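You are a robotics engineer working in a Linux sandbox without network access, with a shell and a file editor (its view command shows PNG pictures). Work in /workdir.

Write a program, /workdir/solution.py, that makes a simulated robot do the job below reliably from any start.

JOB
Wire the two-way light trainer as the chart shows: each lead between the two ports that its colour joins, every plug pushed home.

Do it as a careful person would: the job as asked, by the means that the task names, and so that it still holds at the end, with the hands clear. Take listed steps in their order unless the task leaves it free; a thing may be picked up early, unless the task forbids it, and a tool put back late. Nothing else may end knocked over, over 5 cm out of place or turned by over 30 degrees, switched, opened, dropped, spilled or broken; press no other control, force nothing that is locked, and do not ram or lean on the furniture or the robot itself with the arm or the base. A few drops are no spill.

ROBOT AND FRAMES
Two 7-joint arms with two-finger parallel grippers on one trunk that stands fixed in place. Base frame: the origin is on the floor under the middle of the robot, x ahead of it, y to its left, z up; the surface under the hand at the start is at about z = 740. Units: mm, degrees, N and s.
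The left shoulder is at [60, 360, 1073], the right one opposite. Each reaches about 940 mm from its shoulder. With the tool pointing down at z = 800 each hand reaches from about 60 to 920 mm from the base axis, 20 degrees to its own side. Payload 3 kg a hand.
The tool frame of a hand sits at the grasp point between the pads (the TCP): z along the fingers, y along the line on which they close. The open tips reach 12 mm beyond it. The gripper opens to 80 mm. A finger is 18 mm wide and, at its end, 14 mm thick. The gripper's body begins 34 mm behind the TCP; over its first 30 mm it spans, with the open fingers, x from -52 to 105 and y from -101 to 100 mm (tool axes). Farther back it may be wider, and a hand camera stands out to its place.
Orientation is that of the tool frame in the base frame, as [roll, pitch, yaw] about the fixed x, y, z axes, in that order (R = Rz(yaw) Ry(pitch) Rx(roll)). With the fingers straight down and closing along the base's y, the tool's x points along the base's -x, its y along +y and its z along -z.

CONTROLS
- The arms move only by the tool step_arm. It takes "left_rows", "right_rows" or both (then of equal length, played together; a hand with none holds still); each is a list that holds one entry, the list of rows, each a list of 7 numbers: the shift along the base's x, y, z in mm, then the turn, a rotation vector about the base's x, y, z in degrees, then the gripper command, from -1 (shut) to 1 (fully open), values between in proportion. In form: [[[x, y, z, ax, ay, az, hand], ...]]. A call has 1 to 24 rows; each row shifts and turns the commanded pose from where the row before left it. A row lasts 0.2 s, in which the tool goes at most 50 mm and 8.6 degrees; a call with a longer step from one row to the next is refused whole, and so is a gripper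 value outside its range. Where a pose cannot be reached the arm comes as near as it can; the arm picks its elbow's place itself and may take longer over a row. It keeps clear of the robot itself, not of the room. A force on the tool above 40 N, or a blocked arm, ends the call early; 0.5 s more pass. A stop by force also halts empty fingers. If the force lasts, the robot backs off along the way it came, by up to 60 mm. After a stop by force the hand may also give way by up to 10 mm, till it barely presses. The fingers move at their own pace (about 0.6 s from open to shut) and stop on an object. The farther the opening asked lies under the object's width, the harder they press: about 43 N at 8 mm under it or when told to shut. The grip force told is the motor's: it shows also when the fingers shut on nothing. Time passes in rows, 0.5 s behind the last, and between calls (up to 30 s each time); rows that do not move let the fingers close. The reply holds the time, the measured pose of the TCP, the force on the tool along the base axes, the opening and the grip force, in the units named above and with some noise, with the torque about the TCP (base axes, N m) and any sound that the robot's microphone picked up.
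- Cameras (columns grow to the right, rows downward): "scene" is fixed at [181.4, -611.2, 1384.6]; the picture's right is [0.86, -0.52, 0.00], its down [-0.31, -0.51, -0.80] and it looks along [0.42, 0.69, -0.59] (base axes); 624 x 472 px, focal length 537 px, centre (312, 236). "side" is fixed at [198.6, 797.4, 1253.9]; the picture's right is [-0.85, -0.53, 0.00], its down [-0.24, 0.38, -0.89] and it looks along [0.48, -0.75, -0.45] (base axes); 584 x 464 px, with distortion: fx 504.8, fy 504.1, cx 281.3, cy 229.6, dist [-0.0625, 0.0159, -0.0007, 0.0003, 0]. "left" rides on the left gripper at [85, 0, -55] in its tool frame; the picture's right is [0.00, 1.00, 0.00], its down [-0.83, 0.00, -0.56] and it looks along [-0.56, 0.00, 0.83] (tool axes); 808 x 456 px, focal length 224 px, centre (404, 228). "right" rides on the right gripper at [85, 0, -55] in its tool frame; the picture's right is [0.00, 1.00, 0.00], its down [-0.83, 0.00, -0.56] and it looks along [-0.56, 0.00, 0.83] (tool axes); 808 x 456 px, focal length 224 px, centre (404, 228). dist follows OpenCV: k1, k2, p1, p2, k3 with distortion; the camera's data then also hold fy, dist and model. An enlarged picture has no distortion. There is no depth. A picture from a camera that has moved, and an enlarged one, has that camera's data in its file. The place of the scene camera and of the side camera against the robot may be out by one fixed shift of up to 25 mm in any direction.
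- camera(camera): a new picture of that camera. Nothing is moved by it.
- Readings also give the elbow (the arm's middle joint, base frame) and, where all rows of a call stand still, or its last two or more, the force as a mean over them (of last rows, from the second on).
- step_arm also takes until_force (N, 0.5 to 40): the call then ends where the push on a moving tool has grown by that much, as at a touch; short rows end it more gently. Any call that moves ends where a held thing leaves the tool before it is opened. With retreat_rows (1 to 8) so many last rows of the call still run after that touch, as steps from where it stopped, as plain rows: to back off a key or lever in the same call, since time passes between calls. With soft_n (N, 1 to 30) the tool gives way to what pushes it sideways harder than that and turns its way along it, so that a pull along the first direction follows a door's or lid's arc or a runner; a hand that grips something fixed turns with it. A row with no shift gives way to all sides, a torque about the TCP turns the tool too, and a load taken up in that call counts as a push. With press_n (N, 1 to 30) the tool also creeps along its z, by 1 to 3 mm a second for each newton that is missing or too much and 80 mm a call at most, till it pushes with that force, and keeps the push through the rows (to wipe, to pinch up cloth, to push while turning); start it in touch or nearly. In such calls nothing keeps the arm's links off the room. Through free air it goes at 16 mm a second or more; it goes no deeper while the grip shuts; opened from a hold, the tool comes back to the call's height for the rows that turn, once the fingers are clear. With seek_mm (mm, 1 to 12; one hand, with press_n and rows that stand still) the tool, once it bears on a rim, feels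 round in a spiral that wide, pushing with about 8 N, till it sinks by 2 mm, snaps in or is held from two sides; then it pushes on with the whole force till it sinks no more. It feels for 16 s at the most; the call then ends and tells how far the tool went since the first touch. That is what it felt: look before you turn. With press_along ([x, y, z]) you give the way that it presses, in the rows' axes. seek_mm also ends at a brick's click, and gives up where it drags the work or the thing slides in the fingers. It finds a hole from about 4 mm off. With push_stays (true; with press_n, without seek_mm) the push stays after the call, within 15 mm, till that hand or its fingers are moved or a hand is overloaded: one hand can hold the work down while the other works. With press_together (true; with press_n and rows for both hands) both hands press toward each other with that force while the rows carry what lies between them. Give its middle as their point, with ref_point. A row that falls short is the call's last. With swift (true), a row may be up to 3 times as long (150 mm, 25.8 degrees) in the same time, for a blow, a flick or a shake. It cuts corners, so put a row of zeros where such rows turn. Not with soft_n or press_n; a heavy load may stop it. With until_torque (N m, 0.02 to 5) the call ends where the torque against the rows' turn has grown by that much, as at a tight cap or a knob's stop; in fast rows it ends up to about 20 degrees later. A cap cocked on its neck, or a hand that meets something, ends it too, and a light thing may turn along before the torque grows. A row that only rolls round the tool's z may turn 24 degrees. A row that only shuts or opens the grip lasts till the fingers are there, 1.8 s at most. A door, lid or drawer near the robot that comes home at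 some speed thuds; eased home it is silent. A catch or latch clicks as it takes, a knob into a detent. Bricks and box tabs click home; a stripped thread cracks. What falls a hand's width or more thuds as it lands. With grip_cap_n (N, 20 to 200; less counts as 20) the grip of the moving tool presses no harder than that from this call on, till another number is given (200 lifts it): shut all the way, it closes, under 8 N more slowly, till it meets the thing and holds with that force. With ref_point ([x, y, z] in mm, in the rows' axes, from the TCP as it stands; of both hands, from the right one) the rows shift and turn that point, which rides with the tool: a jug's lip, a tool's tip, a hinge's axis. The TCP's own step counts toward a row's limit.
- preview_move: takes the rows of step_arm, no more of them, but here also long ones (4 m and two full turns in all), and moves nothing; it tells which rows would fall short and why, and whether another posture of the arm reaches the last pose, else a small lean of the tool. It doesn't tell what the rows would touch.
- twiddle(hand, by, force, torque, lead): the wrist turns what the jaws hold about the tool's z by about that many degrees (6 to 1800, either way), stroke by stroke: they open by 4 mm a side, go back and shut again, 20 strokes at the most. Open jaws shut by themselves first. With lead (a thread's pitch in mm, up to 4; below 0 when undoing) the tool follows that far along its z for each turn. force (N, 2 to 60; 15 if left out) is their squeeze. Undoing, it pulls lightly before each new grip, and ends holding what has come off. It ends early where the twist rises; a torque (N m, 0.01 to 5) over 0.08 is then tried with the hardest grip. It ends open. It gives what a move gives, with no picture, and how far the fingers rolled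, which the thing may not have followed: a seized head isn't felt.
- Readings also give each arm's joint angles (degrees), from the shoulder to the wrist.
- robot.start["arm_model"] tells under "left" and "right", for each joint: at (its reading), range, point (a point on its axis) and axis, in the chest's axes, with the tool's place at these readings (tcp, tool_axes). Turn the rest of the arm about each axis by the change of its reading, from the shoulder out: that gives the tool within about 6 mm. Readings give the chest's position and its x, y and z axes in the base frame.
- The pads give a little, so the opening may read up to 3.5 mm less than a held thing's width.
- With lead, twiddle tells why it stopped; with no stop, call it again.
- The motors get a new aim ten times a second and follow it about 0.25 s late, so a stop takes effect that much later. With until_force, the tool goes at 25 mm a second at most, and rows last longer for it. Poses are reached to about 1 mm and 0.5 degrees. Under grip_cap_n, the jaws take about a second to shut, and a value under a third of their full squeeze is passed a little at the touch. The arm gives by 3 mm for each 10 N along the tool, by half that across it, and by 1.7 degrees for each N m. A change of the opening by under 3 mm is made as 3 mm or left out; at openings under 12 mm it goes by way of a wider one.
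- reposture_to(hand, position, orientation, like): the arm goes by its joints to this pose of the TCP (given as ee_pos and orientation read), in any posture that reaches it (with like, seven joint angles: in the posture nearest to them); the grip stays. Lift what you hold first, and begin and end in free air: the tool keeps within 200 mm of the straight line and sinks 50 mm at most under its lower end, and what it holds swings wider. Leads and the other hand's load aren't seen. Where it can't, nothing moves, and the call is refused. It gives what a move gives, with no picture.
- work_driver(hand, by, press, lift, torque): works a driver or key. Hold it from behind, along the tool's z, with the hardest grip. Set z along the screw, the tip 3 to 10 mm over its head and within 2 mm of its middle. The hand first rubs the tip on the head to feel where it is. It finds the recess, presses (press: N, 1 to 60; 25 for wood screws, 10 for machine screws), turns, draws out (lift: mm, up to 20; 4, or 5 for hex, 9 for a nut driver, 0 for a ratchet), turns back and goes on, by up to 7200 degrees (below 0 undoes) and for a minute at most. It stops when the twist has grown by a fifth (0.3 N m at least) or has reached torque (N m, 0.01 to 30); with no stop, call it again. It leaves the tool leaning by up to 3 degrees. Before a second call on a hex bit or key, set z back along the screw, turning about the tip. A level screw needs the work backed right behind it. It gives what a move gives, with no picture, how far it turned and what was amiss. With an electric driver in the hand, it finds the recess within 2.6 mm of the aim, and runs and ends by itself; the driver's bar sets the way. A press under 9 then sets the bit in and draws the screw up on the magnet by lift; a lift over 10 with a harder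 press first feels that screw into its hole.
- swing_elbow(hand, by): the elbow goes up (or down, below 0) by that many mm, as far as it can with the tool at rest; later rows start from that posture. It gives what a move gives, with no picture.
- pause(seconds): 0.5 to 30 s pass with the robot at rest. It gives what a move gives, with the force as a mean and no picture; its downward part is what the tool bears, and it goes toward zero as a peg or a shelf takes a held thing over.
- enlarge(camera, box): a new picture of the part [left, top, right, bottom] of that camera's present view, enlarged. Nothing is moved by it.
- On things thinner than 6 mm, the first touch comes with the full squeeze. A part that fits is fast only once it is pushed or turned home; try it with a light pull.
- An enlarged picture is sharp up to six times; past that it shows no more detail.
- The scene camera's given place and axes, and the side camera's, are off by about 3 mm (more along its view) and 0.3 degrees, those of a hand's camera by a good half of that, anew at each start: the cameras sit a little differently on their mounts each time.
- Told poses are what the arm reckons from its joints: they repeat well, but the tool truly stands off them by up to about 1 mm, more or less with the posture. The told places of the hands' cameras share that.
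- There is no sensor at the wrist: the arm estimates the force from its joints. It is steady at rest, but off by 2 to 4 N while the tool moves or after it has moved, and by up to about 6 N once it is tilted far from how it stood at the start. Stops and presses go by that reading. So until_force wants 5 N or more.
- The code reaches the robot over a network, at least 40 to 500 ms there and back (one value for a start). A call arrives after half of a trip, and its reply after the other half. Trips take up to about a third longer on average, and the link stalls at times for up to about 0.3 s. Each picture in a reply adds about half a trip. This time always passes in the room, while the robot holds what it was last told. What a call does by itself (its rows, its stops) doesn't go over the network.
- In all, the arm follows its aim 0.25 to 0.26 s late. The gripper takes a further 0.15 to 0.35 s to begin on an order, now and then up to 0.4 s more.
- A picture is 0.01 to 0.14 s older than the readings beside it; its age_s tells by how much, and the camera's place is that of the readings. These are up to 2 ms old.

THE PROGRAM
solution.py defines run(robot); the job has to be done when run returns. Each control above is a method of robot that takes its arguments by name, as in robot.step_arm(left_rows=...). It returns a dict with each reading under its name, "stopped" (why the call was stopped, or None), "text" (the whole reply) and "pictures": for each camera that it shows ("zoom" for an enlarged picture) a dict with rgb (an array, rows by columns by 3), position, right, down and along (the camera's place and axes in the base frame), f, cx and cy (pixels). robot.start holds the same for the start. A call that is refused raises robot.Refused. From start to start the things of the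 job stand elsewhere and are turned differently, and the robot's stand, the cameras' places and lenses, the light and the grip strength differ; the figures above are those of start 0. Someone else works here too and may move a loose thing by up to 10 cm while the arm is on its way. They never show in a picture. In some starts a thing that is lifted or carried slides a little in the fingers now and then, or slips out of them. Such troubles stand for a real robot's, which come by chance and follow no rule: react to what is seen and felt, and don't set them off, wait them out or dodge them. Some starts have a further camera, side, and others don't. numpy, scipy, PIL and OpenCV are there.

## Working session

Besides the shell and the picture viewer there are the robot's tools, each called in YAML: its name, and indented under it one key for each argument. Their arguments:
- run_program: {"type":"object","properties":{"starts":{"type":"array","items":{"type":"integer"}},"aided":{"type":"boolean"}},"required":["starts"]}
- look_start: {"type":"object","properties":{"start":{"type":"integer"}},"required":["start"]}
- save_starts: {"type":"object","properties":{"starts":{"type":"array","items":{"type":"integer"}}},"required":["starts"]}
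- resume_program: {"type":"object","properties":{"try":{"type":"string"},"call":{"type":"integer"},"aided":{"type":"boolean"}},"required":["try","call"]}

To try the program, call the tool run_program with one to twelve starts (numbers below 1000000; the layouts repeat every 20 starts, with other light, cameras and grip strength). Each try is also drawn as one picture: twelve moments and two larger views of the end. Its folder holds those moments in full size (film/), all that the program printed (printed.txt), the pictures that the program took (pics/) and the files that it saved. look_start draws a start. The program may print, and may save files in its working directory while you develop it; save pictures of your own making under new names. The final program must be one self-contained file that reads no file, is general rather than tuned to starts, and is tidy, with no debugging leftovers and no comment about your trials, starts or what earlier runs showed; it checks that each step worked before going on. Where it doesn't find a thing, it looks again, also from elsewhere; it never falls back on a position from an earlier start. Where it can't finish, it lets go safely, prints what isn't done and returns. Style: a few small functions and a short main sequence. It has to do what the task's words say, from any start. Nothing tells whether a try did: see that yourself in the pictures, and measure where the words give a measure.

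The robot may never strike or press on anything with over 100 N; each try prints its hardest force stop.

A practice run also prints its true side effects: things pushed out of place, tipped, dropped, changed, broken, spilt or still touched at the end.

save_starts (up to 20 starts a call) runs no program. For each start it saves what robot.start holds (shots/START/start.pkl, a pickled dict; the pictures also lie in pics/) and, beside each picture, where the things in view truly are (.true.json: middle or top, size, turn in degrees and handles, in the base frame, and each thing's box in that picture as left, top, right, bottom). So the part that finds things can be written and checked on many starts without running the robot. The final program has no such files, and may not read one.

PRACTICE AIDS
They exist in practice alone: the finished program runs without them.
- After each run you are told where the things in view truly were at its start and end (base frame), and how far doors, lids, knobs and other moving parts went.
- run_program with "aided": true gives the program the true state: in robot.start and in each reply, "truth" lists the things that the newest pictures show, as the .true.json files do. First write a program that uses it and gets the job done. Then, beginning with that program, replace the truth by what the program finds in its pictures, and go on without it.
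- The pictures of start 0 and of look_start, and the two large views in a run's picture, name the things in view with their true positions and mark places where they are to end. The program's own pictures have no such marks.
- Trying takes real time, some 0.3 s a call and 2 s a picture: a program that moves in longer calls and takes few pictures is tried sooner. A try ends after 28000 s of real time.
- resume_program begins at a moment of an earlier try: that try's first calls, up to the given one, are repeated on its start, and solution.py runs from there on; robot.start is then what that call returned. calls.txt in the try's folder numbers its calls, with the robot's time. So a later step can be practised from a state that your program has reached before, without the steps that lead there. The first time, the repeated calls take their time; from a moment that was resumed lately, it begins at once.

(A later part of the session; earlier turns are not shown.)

View /workdir/tmp/m_scene_0.jpg

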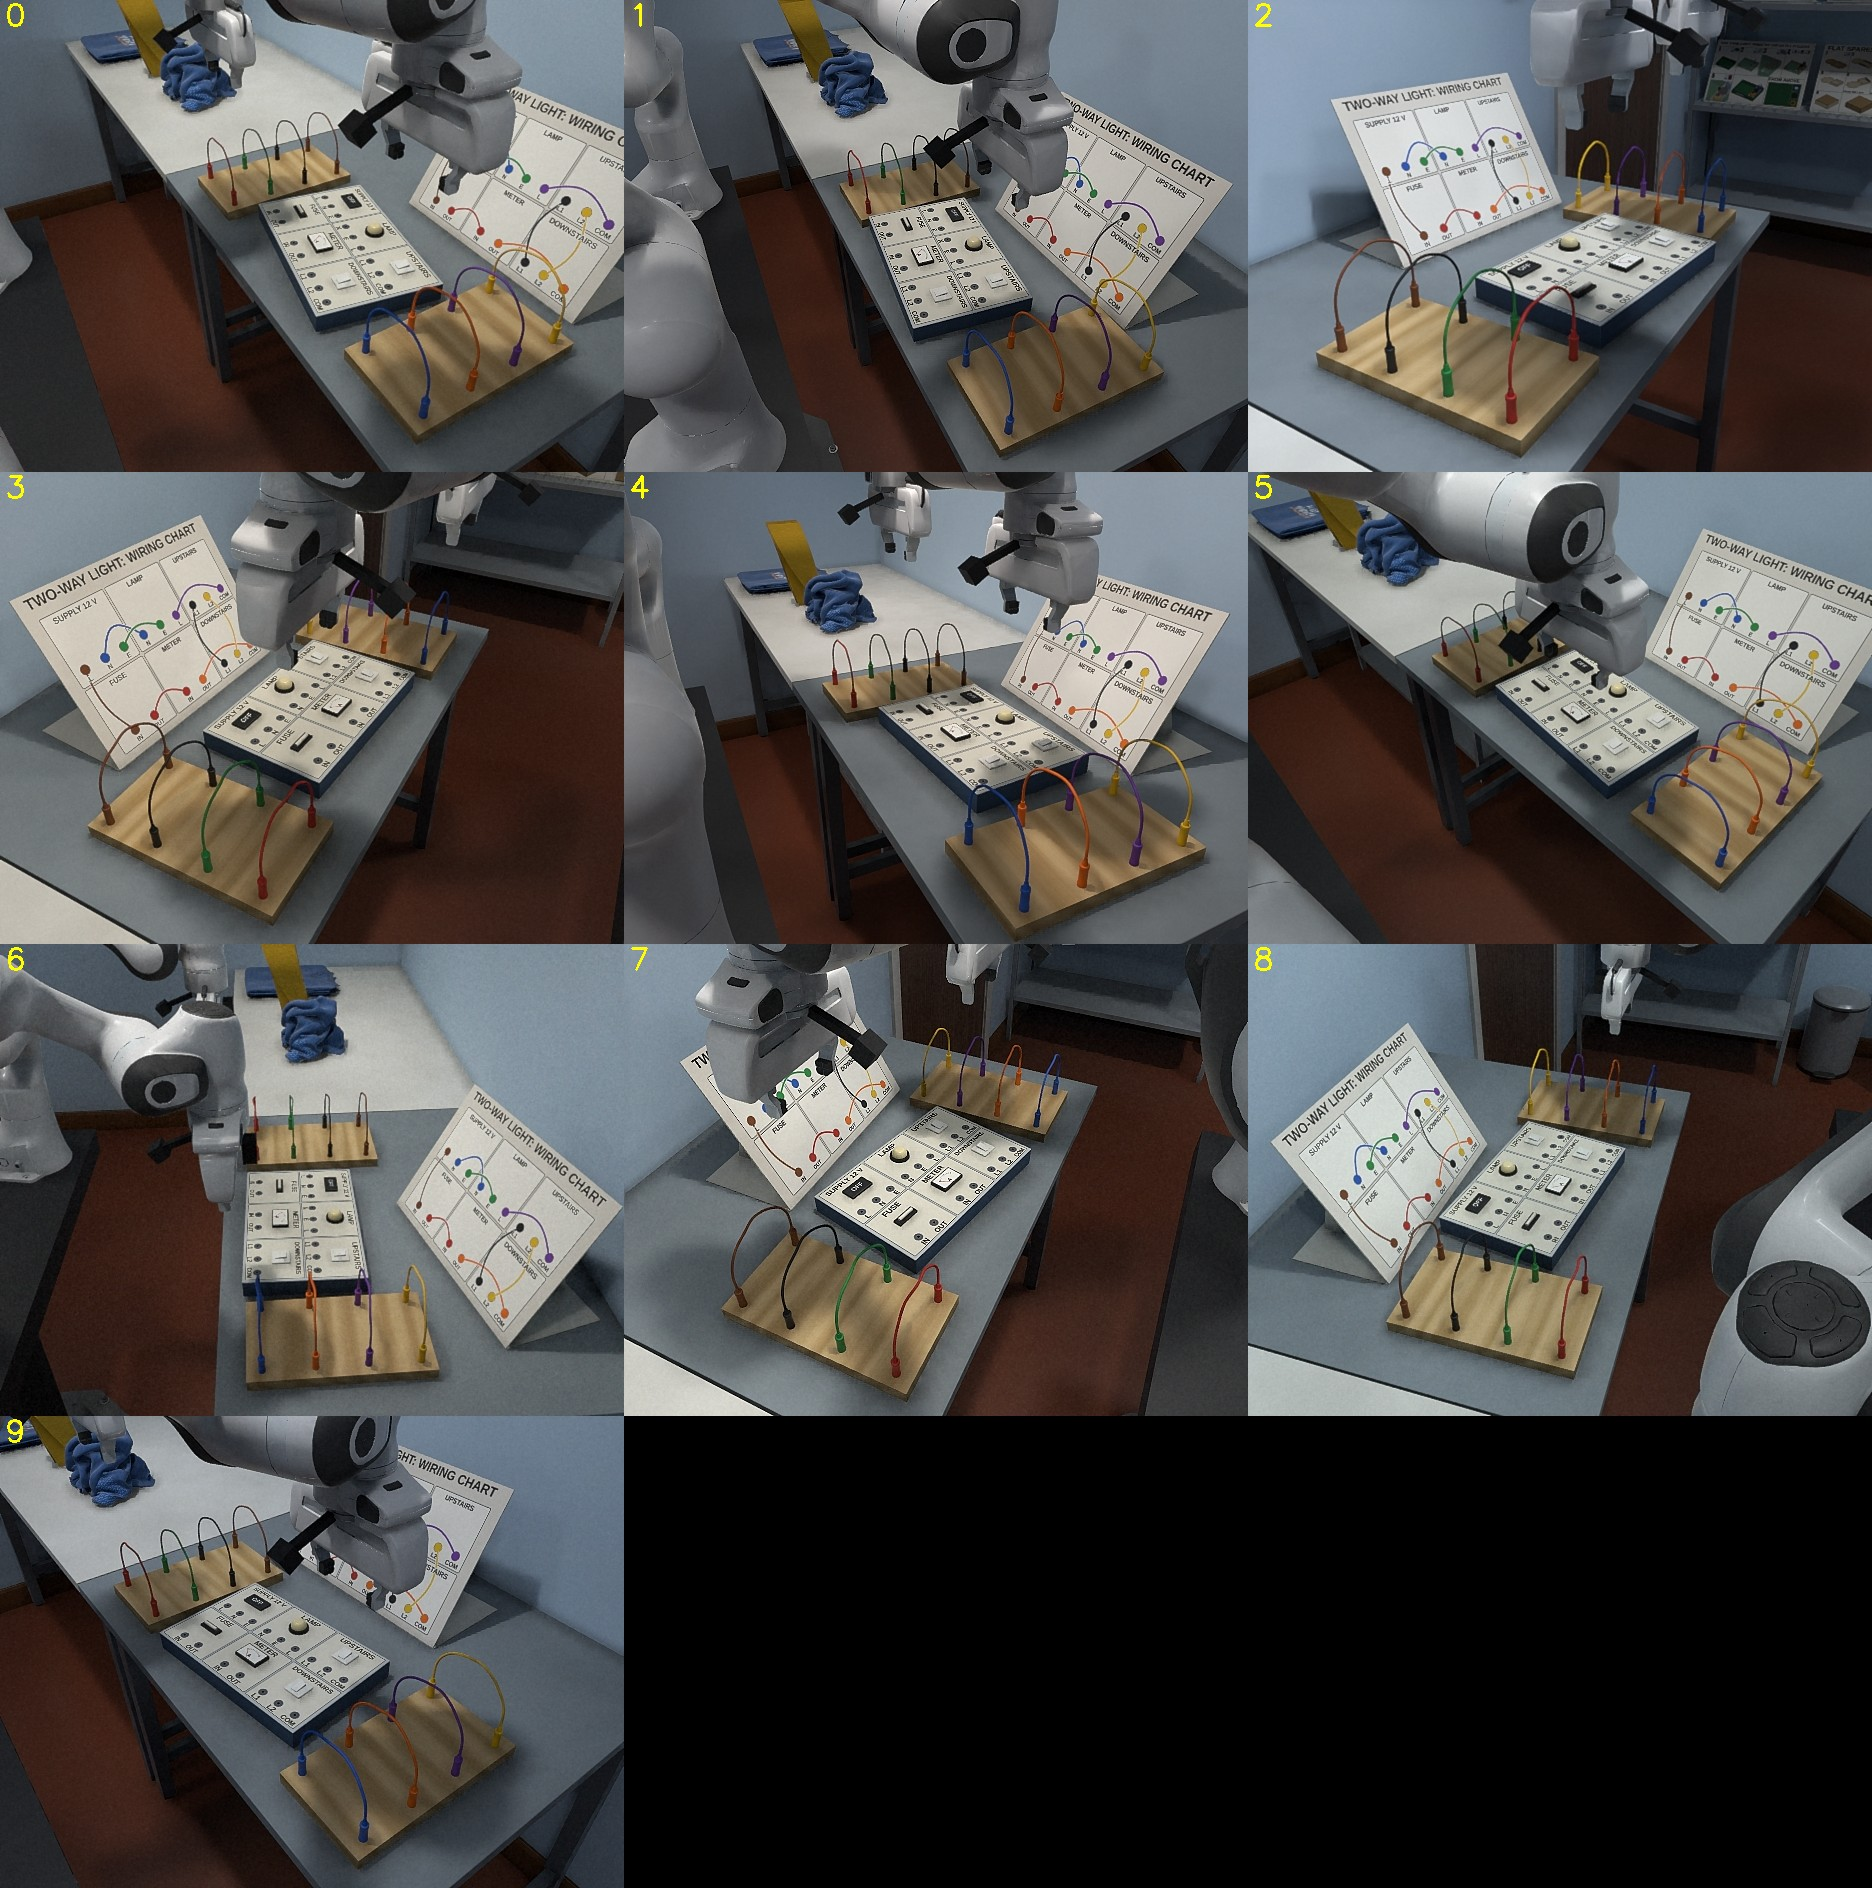

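View /workdir/tmp/m_scene_10.jpg

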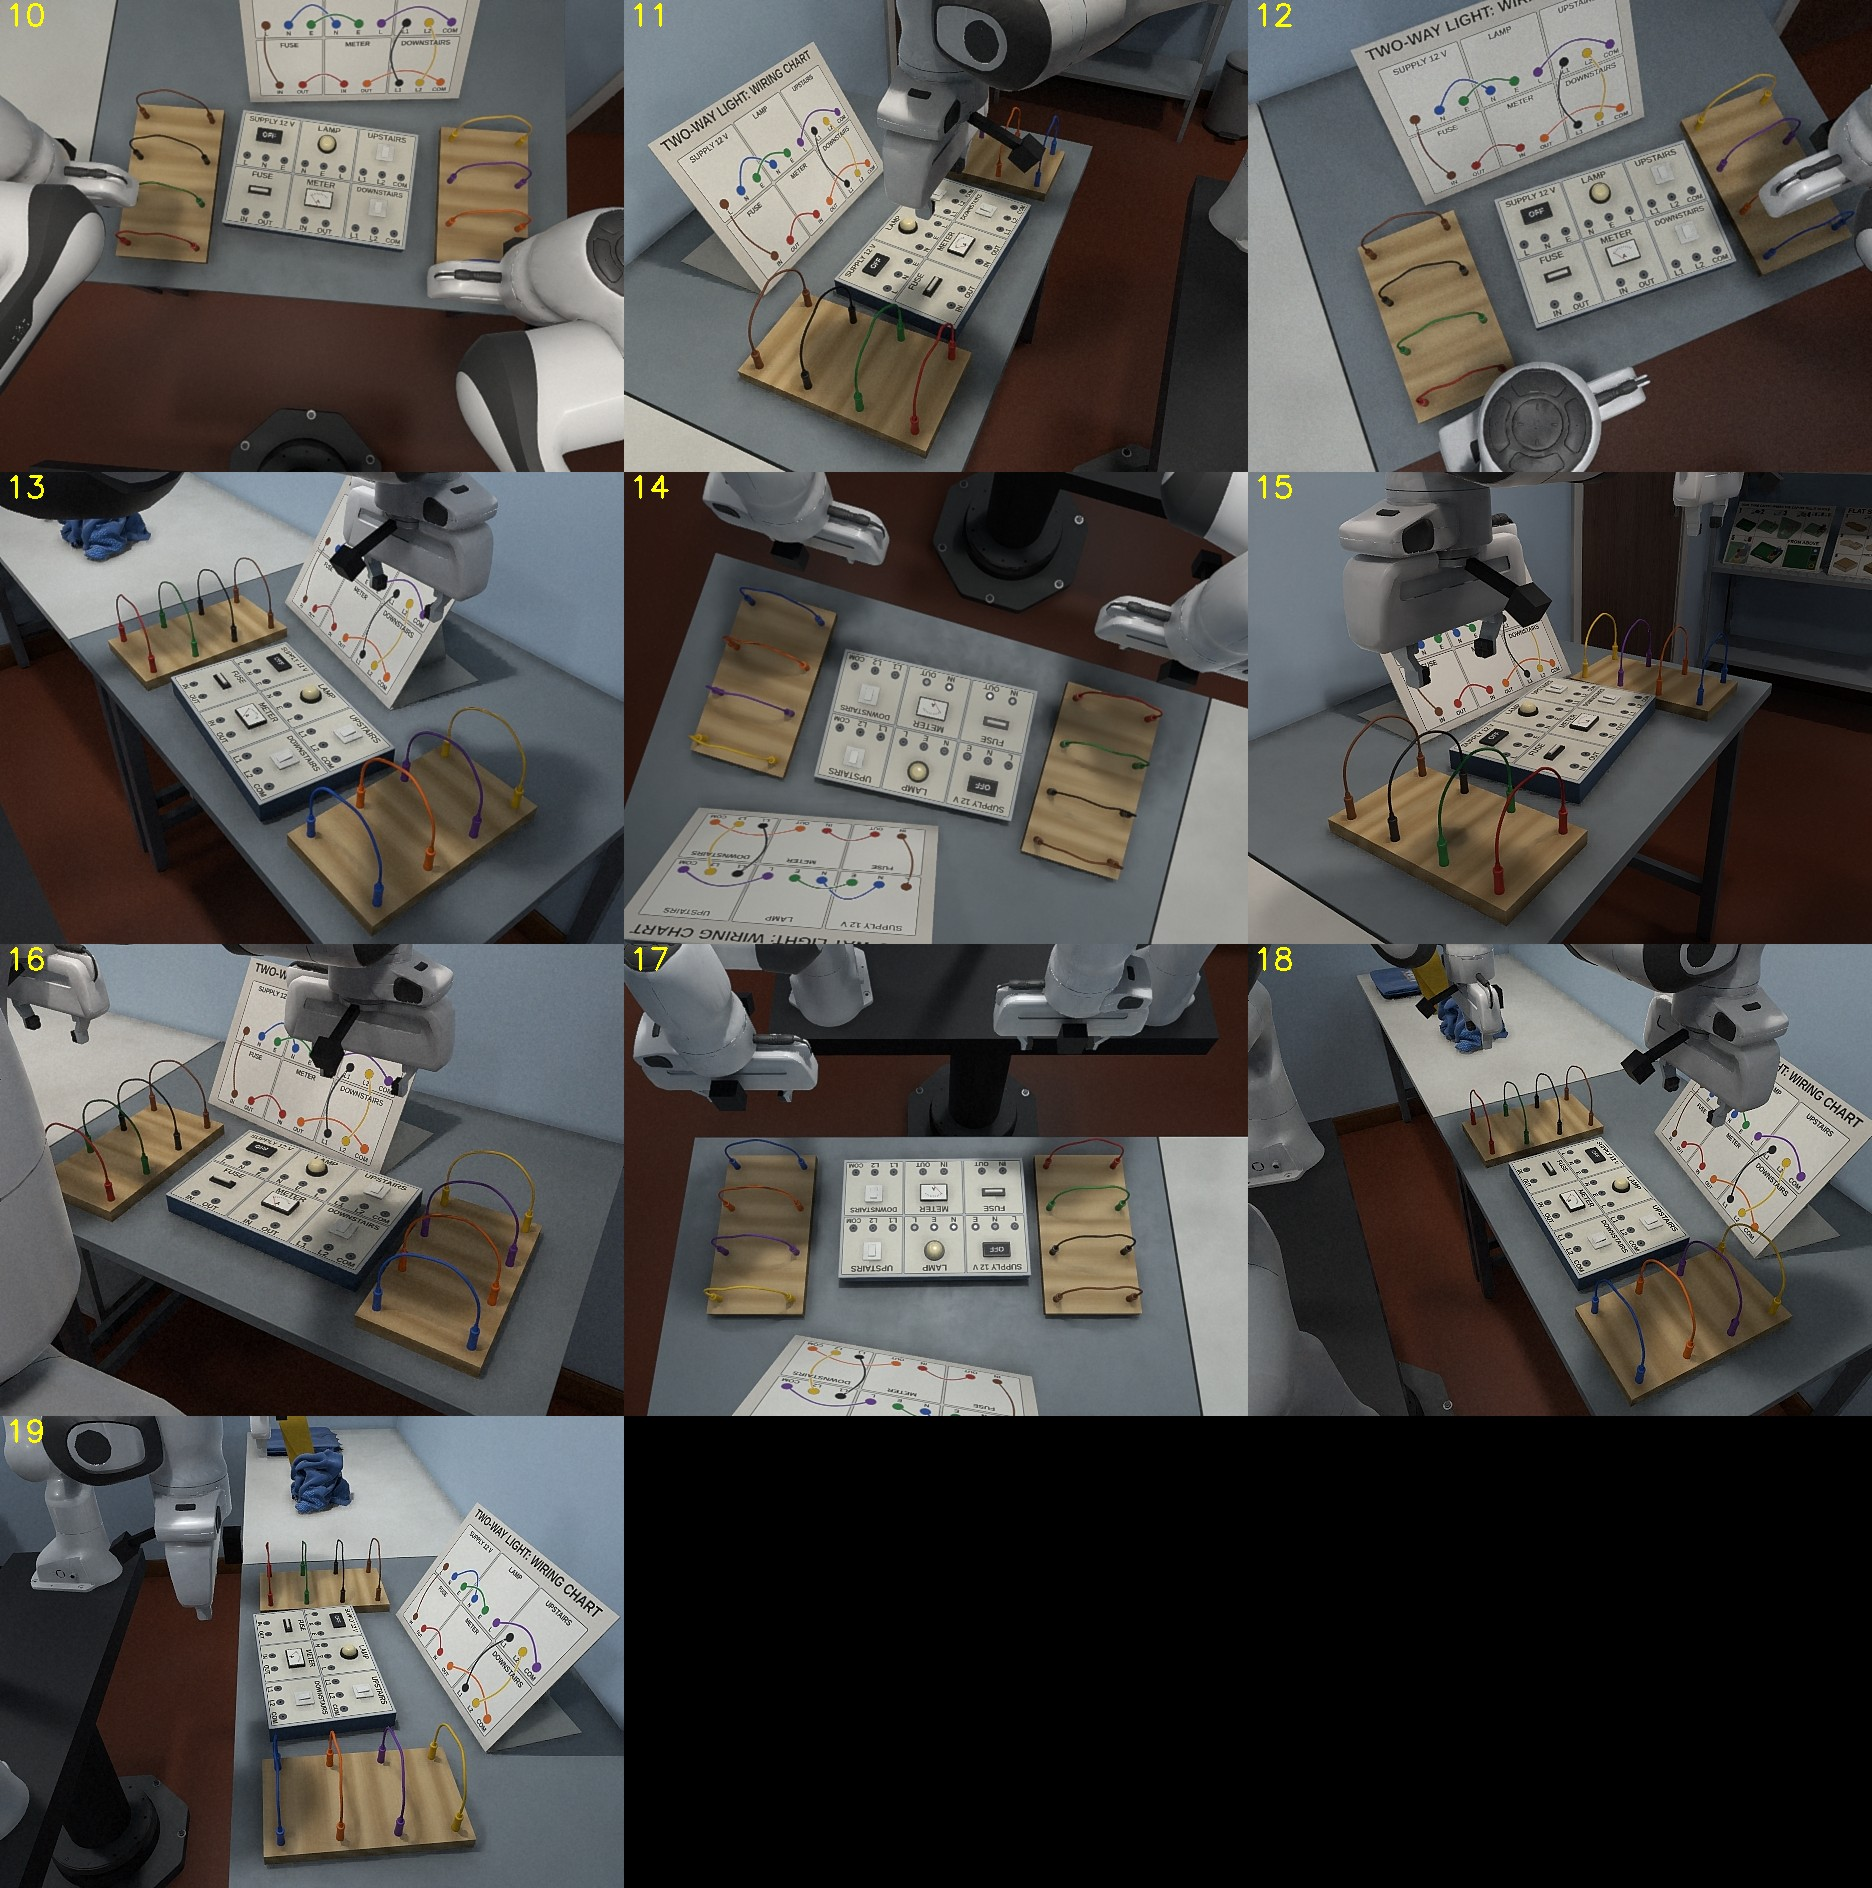

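View /workdir/tmp/m_right_0.jpg

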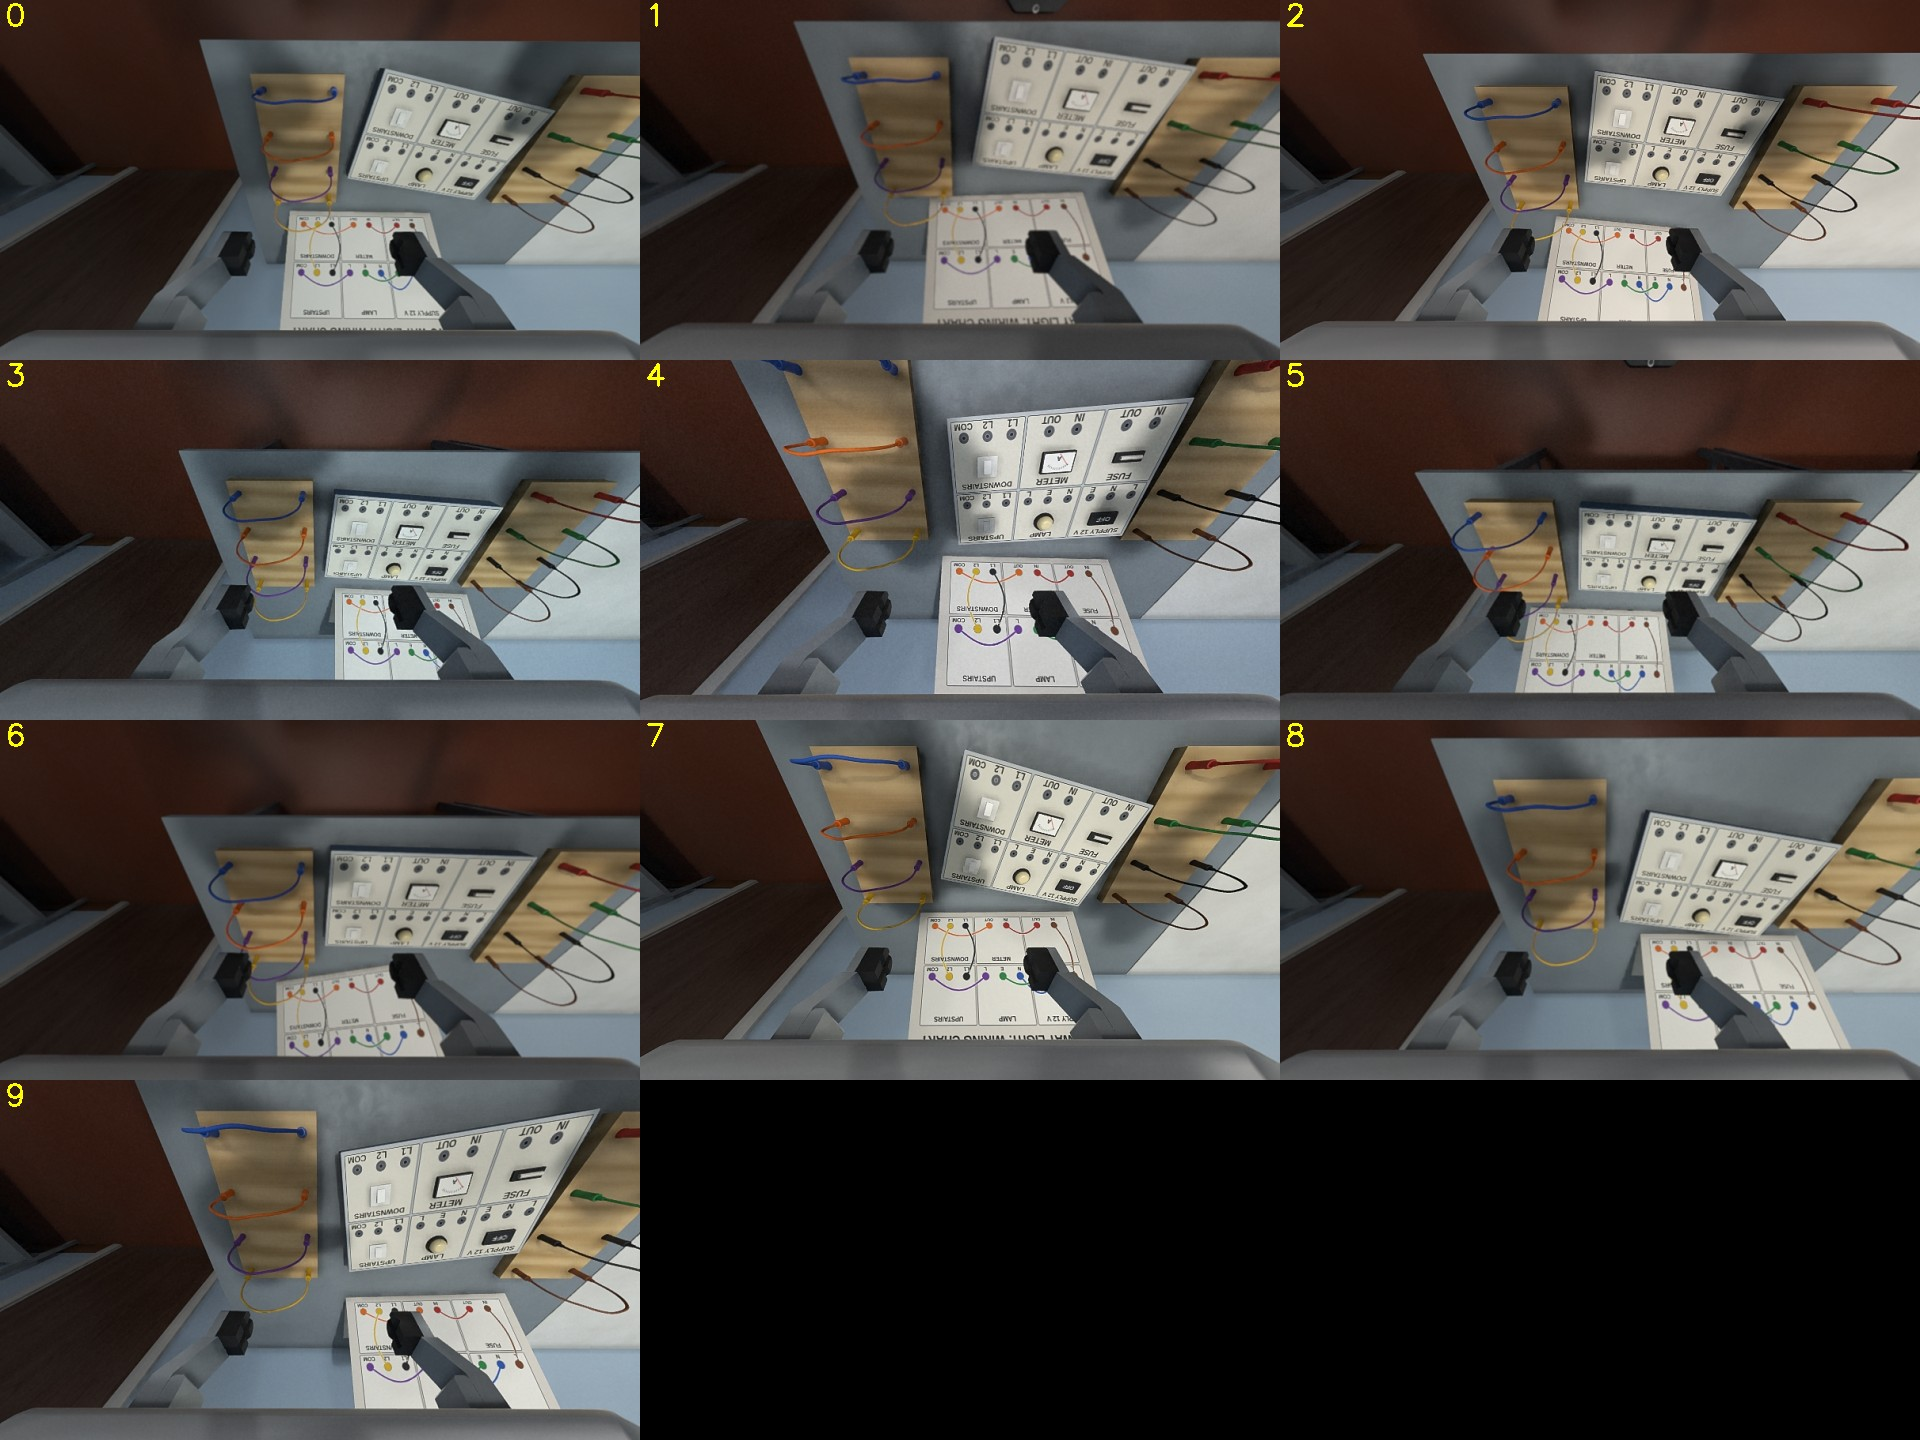

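View /workdir/tmp/m_left_10.jpg

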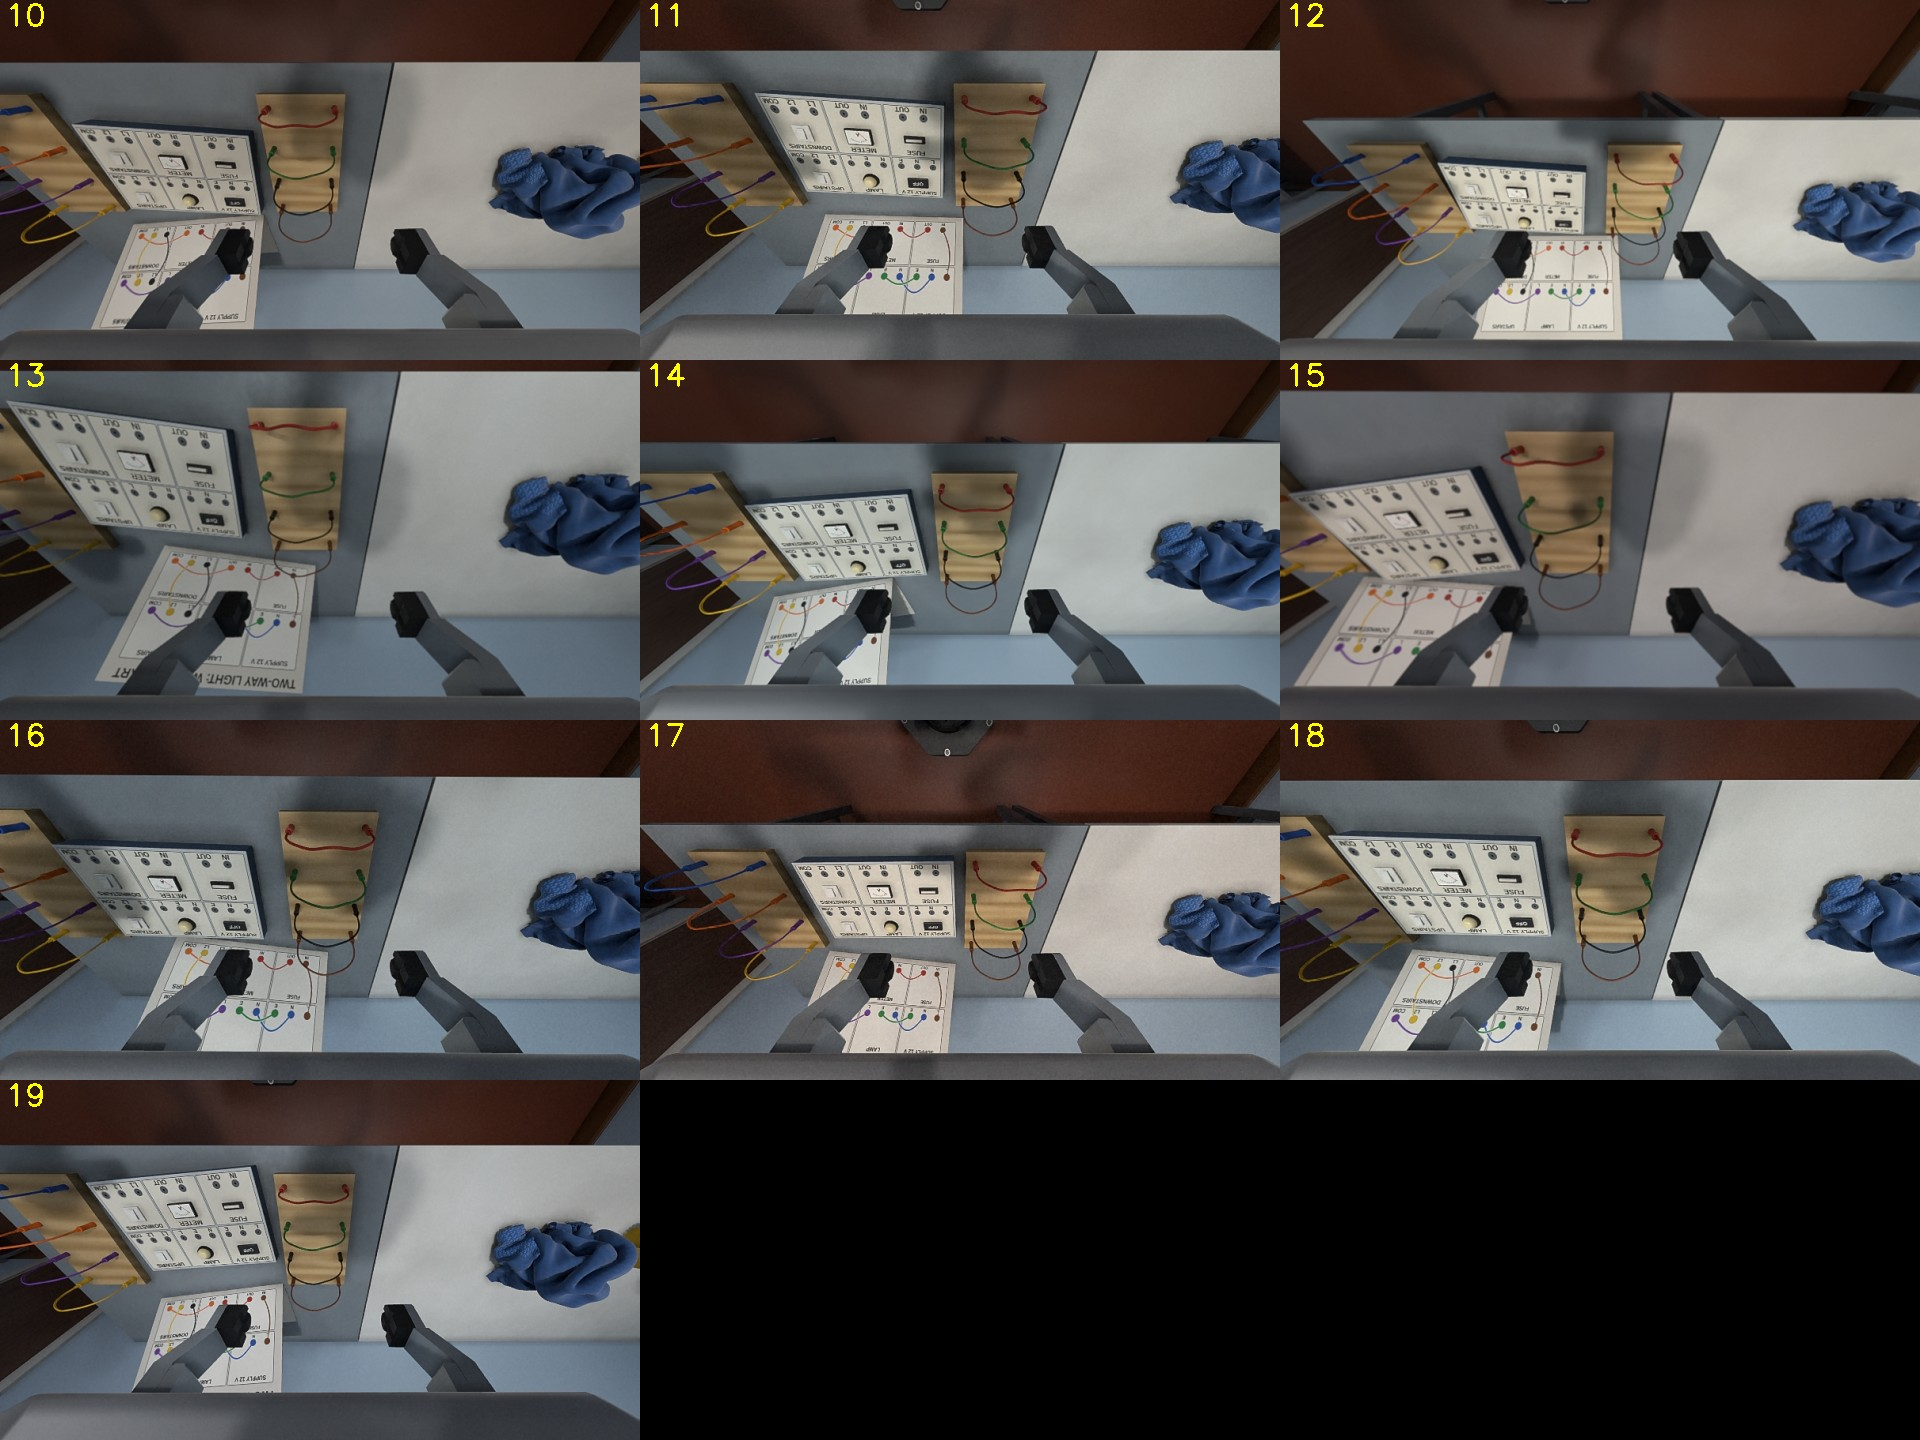

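```bash
cd /workdir && python3 -c "
import json,glob
for s in range(20):
    T={}
    for f in glob.glob(f'shots/{s}/pics/*.true.json'):
        j=json.load(open(f))
        for t in j['things']:
            T[(t['name'],tuple(t.get('centre',[])))]=t
    print(s,sorted(set(k[0] for k in T if 'plug' not in k[0] and 'lead' not in k[0])),len(T),[k[1] for k in T if k[0] in('red lead','blue lead')])
    for k,t in T.items():
        if 'plug' not in k[0] and 'lead' not in k[0] and s<2: print(t)
"; python3 - <<'E'
import cv2
im=cv2.imread('/workdir/shots/14/pics/000_scene.png')
a=cv2.resize(im[130:472,0:560],None,fx=2.2,fy=2.2,interpolation=cv2.INTER_CUBIC)[::-1,::-1]
cv2.imwrite('/workdir/tmp/a.jpg',a)
E
```

```text
0 [] 16 [(524.0, 354.0, 850.0), (524.0, -246.0, 850.0)]
1 [] 16 [(424.0, 154.0, 850.0), (424.0, -446.0, 850.0)]
2 [] 16 [(524.0, 354.0, 850.0), (524.0, -246.0, 850.0)]
3 [] 16 [(574.0, 254.0, 850.0), (574.0, -346.0, 850.0)]
4 [] 16 [(424.0, 254.0, 850.0), (424.0, -346.0, 850.0)]
5 [] 16 [(574.0, 204.0, 850.0), (574.0, -396.0, 850.0)]
6 [] 16 [(574.0, 354.0, 850.0), (574.0, -246.0, 850.0)]
7 [] 16 [(474.0, 204.0, 850.0), (474.0, -396.0, 850.0)]
8 [] 16 [(574.0, 304.0, 850.0), (574.0, -296.0, 850.0)]
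9 [] 16 [(474.0, 354.0, 850.0), (474.0, -246.0, 850.0)]
10 [] 16 [(574.0, 304.0, 850.0), (574.0, -296.0, 850.0)]
11 [] 16 [(474.0, 254.0, 850.0), (474.0, -346.0, 850.0)]
12 [] 16 [(624.0, 254.0, 850.0), (624.0, -346.0, 850.0)]
13 [] 16 [(474.0, 354.0, 850.0), (474.0, -246.0, 850.0)]
14 [] 16 [(574.0, 254.0, 850.0), (574.0, -346.0, 850.0)]
15 [] 16 [(574.0, 254.0, 850.0), (574.0, -346.0, 850.0)]
16 [] 16 [(524.0, 154.0, 850.0), (524.0, -446.0, 850.0)]
17 [] 16 [(474.0, 154.0, 850.0), (474.0, -446.0, 850.0)]
18 [] 16 [(474.0, 204.0, 850.0), (474.0, -396.0, 850.0)]
19 [] 16 [(524.0, 204.0, 850.0), (524.0, -396.0, 850.0)]
```

View /workdir/tmp/a.jpg

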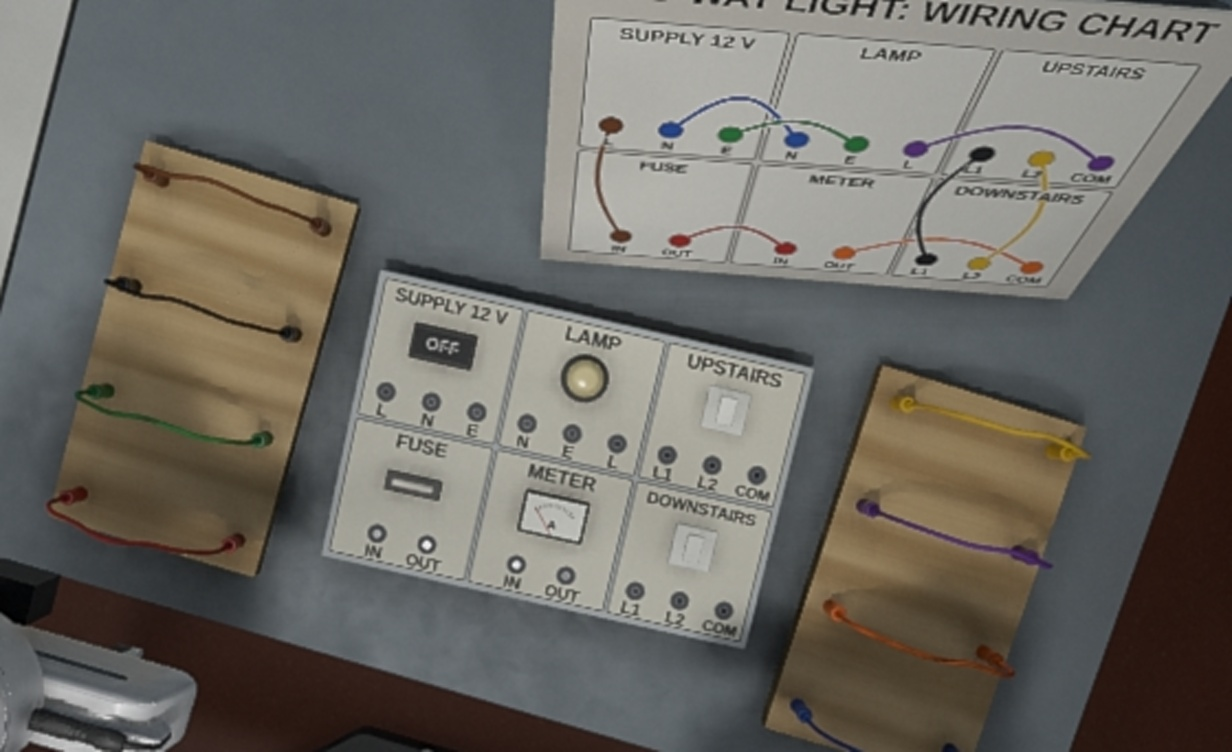

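```bash
mkdir -p /workdir/dev && cd /workdir && cat > dev/lib0.py <<'E'
import numpy as np, cv2, pickle, time
from scipy.spatial.transform import Rotation as Rot

DOWN = Rot.from_euler('xyz', [180, 0, 180], degrees=True)
def ori(yaw=0, pitch=0, roll=0):
    """down, leaned about tool y by pitch, about tool x by roll, then turned about base z"""
    return Rot.from_euler('z', yaw, degrees=True) * DOWN * Rot.from_euler('y', pitch, degrees=True) * Rot.from_euler('x', roll, degrees=True)

class Bot:
    def __init__(s, robot):
        s.r = robot; s.last = robot.start; s.n = 0
        s.g = {h: robot.start[h + '_grip_width'] / 40 - 1 for h in ('left', 'right')}
        for h in s.g:
            if robot.start[h + '_finger_force'] > 5: s.g[h] = -1
            s.g[h] = float(np.clip(s.g[h], -1, 1))
    def pos(s, h): return np.array(s.last[h + '_ee_pos'], float)
    def rot(s, h): return Rot.from_euler('xyz', s.last[h + '_orientation'], degrees=True)
    def log(s, h, tag=''):
        l = s.last
        print(tag, 't', l['clock'], 'pos', l[h + '_ee_pos'], 'ori', l[h + '_orientation'], 'F', l[h + '_contact_force'], 'M', l[h + '_moment'], 'w', l[h + '_grip_width'], l[h + '_finger_force'], 'stop', l['stopped'], [x for x in l['text'].split('\n') if 'sound' in x.lower() or 'heard' in x.lower()])
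    def rows(s, h, rows, **k):
        s.last = s.r.step_arm(**{h + '_rows': [[[float(v) for v in r] for r in rows]]}, **k)
        return s.last
    def go(s, h, p=None, R=None, w=None, step=30, astep=7, **k):
        if w is not None: s.g[h] = float(np.clip(w / 40 - 1, -1, 1))
        d = np.zeros(3) if p is None else np.array(p, float) - s.pos(h)
        a = np.zeros(3) if R is None else (R * s.rot(h).inv()).as_rotvec(degrees=True)
        n = max(1, int(np.ceil(max(np.linalg.norm(d) / step, np.linalg.norm(a) / astep))))
        rows = [list(d / n) + list(a / n) + [s.g[h]]] * n
        while rows:
            s.rows(h, rows[:24], **k); rows = rows[24:]
            if s.last['stopped']: break
        return s.last
    def pic(s, cam, name, box=None):
        r = s.r.camera(camera=cam) if box is None else s.r.enlarge(camera=cam, box=[int(b) for b in box])
        p = r['pictures'][cam if box is None else 'zoom']
        d = dict(p); d['state'] = {k: v for k, v in s.last.items() if k not in ('pictures', 'arm_model')}; d['truth'] = r.get('truth')
        pickle.dump(d, open(f'{name}.pkl', 'wb'))
        return p
def project(p, X):
    v = np.asarray(X, float) - p['position']
    z = v @ p['along']
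    return np.stack([p['cx'] + p['f'] * (v @ p['right']) / z, p['cy'] + p['f'] * (v @ p['down']) / z], -1)
E
cat > dev/e1.py <<'E'
def run(robot):
    b = Bot(robot)
    print(robot.start.get('truth'))
    h = 'right'
    b.go('left', [450, 450, 1080])
    b.go(h, [640, 50, 1000], ori(0, 0)); print(b.last['text']); print(b.last.keys(), b.last['pictures'].keys())
    b.pic(h, 'a0')
    b.pic(h, 'a0z', [200, 0, 600, 300])
    b.go(h, [660, 50, 930], ori(0, 0)); b.log(h)
    b.pic(h, 'a1')
    b.go(h, [560, 50, 900], ori(0, 0)); b.log(h)
    b.pic(h, 'a2')
    b.pic(h, 'a2z', [330, 150, 480, 250])
    b.go(h, [470, -181, 920], ori(0, 0))
    b.go(h, [450, -181, 800], ori(0, 0)); b.log(h)
    p = b.pic(h, 'a3')
    u = project(p, [524, -181, 790])
    b.pic(h, 'a3z', [u[0] - 60, u[1] - 50, u[0] + 60, u[1] + 50])
    print(b.last['text'])
E
cat dev/lib0.py dev/e1.py > solution.py
```

```text
(no output)
```

run_program:
  starts: [0]
  aided: true

```text
start 0: the program ran to its end; ended at 12 s after 13 calls; force stops 0; side effects: none; picture: runs/002_start0/film.png
truly, at the start (base frame, mm): red lead middle [524.0, 354.0, 850.0]; red plug middle [524.0, 419.0, 773.0], turned -90.0 degrees; red plug middle [524.0, 289.0, 773.0], turned -90.0 degrees; green lead middle [609.0, 354.0, 850.0]; green plug middle [609.0, 419.0, 773.0], turned -90.0 degrees; green plug middle [609.0, 289.0, 773.0], turned -90.0 degrees; black lead middle [694.0, 354.0, 850.0]; black plug middle [694.0, 419.0, 773.0], turned -90.0 degrees; black plug middle [694.0, 289.0, 773.0], turned -90.0 degrees; brown lead middle [779.0, 354.0, 850.0]; brown plug middle [779.0, 419.0, 773.0], turned -90.0 degrees; brown plug middle [779.0, 289.0, 773.0], turned -90.0 degrees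; blue lead middle [524.0, -246.0, 850.0]; blue plug middle [524.0, -181.0, 773.0], turned -90.0 degrees; blue plug middle [524.0, -311.0, 773.0], turned -90.0 degrees; orange lead middle [609.0, -246.0, 850.0]
truly, at the end (base frame, mm): red lead middle [524.0, 354.0, 850.0]; red plug middle [524.0, 419.0, 773.0], turned -90.0 degrees; red plug middle [524.0, 289.0, 773.0], turned -90.0 degrees; green lead middle [609.0, 354.0, 850.0]; green plug middle [609.0, 419.0, 773.0], turned -90.0 degrees; green plug middle [609.0, 289.0, 773.0], turned -90.0 degrees; black lead middle [694.0, 354.0, 850.0]; black plug middle [694.0, 419.0, 773.0], turned -90.0 degrees; black plug middle [694.0, 289.0, 773.0], turned -90.0 degrees; brown lead middle [779.0, 354.0, 850.0]; brown plug middle [779.0, 419.0, 773.0], turned -90.0 degrees; brown plug middle [779.0, 289.0, 773.0], turned -90.0 degrees; blue lead middle [524.0, -246.0, 850.0]; blue plug middle [524.0, -181.0, 773.0], turned -90.0 degrees; blue plug middle [524.0, -311.0, 773.0], turned -90.0 degrees; orange lead middle [609.0, -246.0, 850.0]
rners': [[609.0, -181.0, 809.0], [609.0, -311.0, 809.0], [609.0, -311.0, 809.0], [609.0, -181.0, 809.0]], 'top_z': 882.0}]
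clock: 4.8
left_ee_pos: [449.8, 449.2, 1080.3]
left_orientation: [-180.0, 0.1, 180.0]
left_contact_force: [-0.2, -0.3, -0.5]
left_moment: [0.01, -0.09, 0.19]
left_grip_width: 80.0
left_finger_force: 0.1
left_joint angles: [-3.4, -26.7, -8.8, 144.1, -4.4, 62.3, -9.2]
left_elbow: [-9.9, 368.0, 1392.0]
right_ee_pos: [639.5, 49.5, 1000.4]
right_orientation: [-179.9, 0.0, 180.0]
right_contact_force: [0.1, 0.1, 0.5]
right_moment: [0.02, 0.06, -0.09]
right_grip_width: 80.0
right_finger_force: 0.0
right_joint angles: [26.6, 33.0, 11.3, 82.4, -6.9, 65.4, 39.0]
right_elbow: [267.0, -238.0, 1293.8]
right joints allow a turn about the tool's z of: [90.0, -270.0]
chest position: [-0.2, -0.1, 1073.1]
chest axes: [[1.0, 0.0, 0.0002], [0.0, 1.0, 0.0002], [-0.0002, -0.0002, 1.0]]
dict_keys(['stopped', 'text', 'clock', 'left_ee_pos', 'left_orientation', 'left_contact_force', 'left_moment', 'left_grip_width', 'left_finger_force', 'left_joint angles', 'left_elbow', 'right_ee_pos', 'right_orientation', 'right_contact_force', 'right_moment', 'right_grip_width', 'right_finger_force', 'right_joint angles', 'right_elbow', "right joints allow a turn about the tool's z of", 'chest position', 'chest axes', 'truth', 'pictures']) dict_keys([])
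 t 6.2 pos [659.7, 50.6, 930.5] ori [180.0, 0.0, 180.0] F [-0.3, -0.3, -0.2] M [0.02, 0.05, -0.05] w 80.0 0.1 stop None []
 t 7.7 pos [560.4, 49.8, 899.7] ori [180.0, 0.2, 180.0] F [0.8, -0.7, 0.7] M [0.25, 0.29, -0.09] w 80.0 0.1 stop None []
 t 12.0 pos [449.9, -181.1, 800.0] ori [-179.9, -0.2, -180.0] F [-0.7, -0.3, -0.2] M [0.14, 0.04, 0.05] w 80.0 0.1 stop None []
clock: 12.0
left_ee_pos: [449.9, 449.6, 1080.2]
left_orientation: [-180.0, 0.1, 180.0]
left_contact_force: [0.0, -0.3, -0.6]
left_moment: [0.06, 0.09, 0.17]
left_grip_width: 80.0
left_finger_force: 0.1
left_joint angles: [-3.4, -26.6, -8.8, 144.0, -4.4, 62.3, -9.2]
left_elbow: [-9.0, 369.0, 1392.0]
right_ee_pos: [449.9, -181.1, 800.0]
right_orientation: [-179.9, -0.2, -180.0]
right_contact_force: [-0.7, -0.3, -0.2]
right_moment: [0.14, 0.04, 0.05]
right_grip_width: 80.0
right_finger_force: 0.1
right_joint angles: [17.2, 15.3, 6.2, 149.7, -6.1, 15.4, 29.1]
right_elbow: [213.2, -302.8, 1356.2]
right joints allow a turn about the tool's z of: [140.0, -280.0]
chest position: [-0.1, 0.1, 1073.1]
chest axes: [[1.0, 0.0, 0.0001], [0.0, 1.0, 0.0], [-0.0001, 0.0, 1.0]]
```

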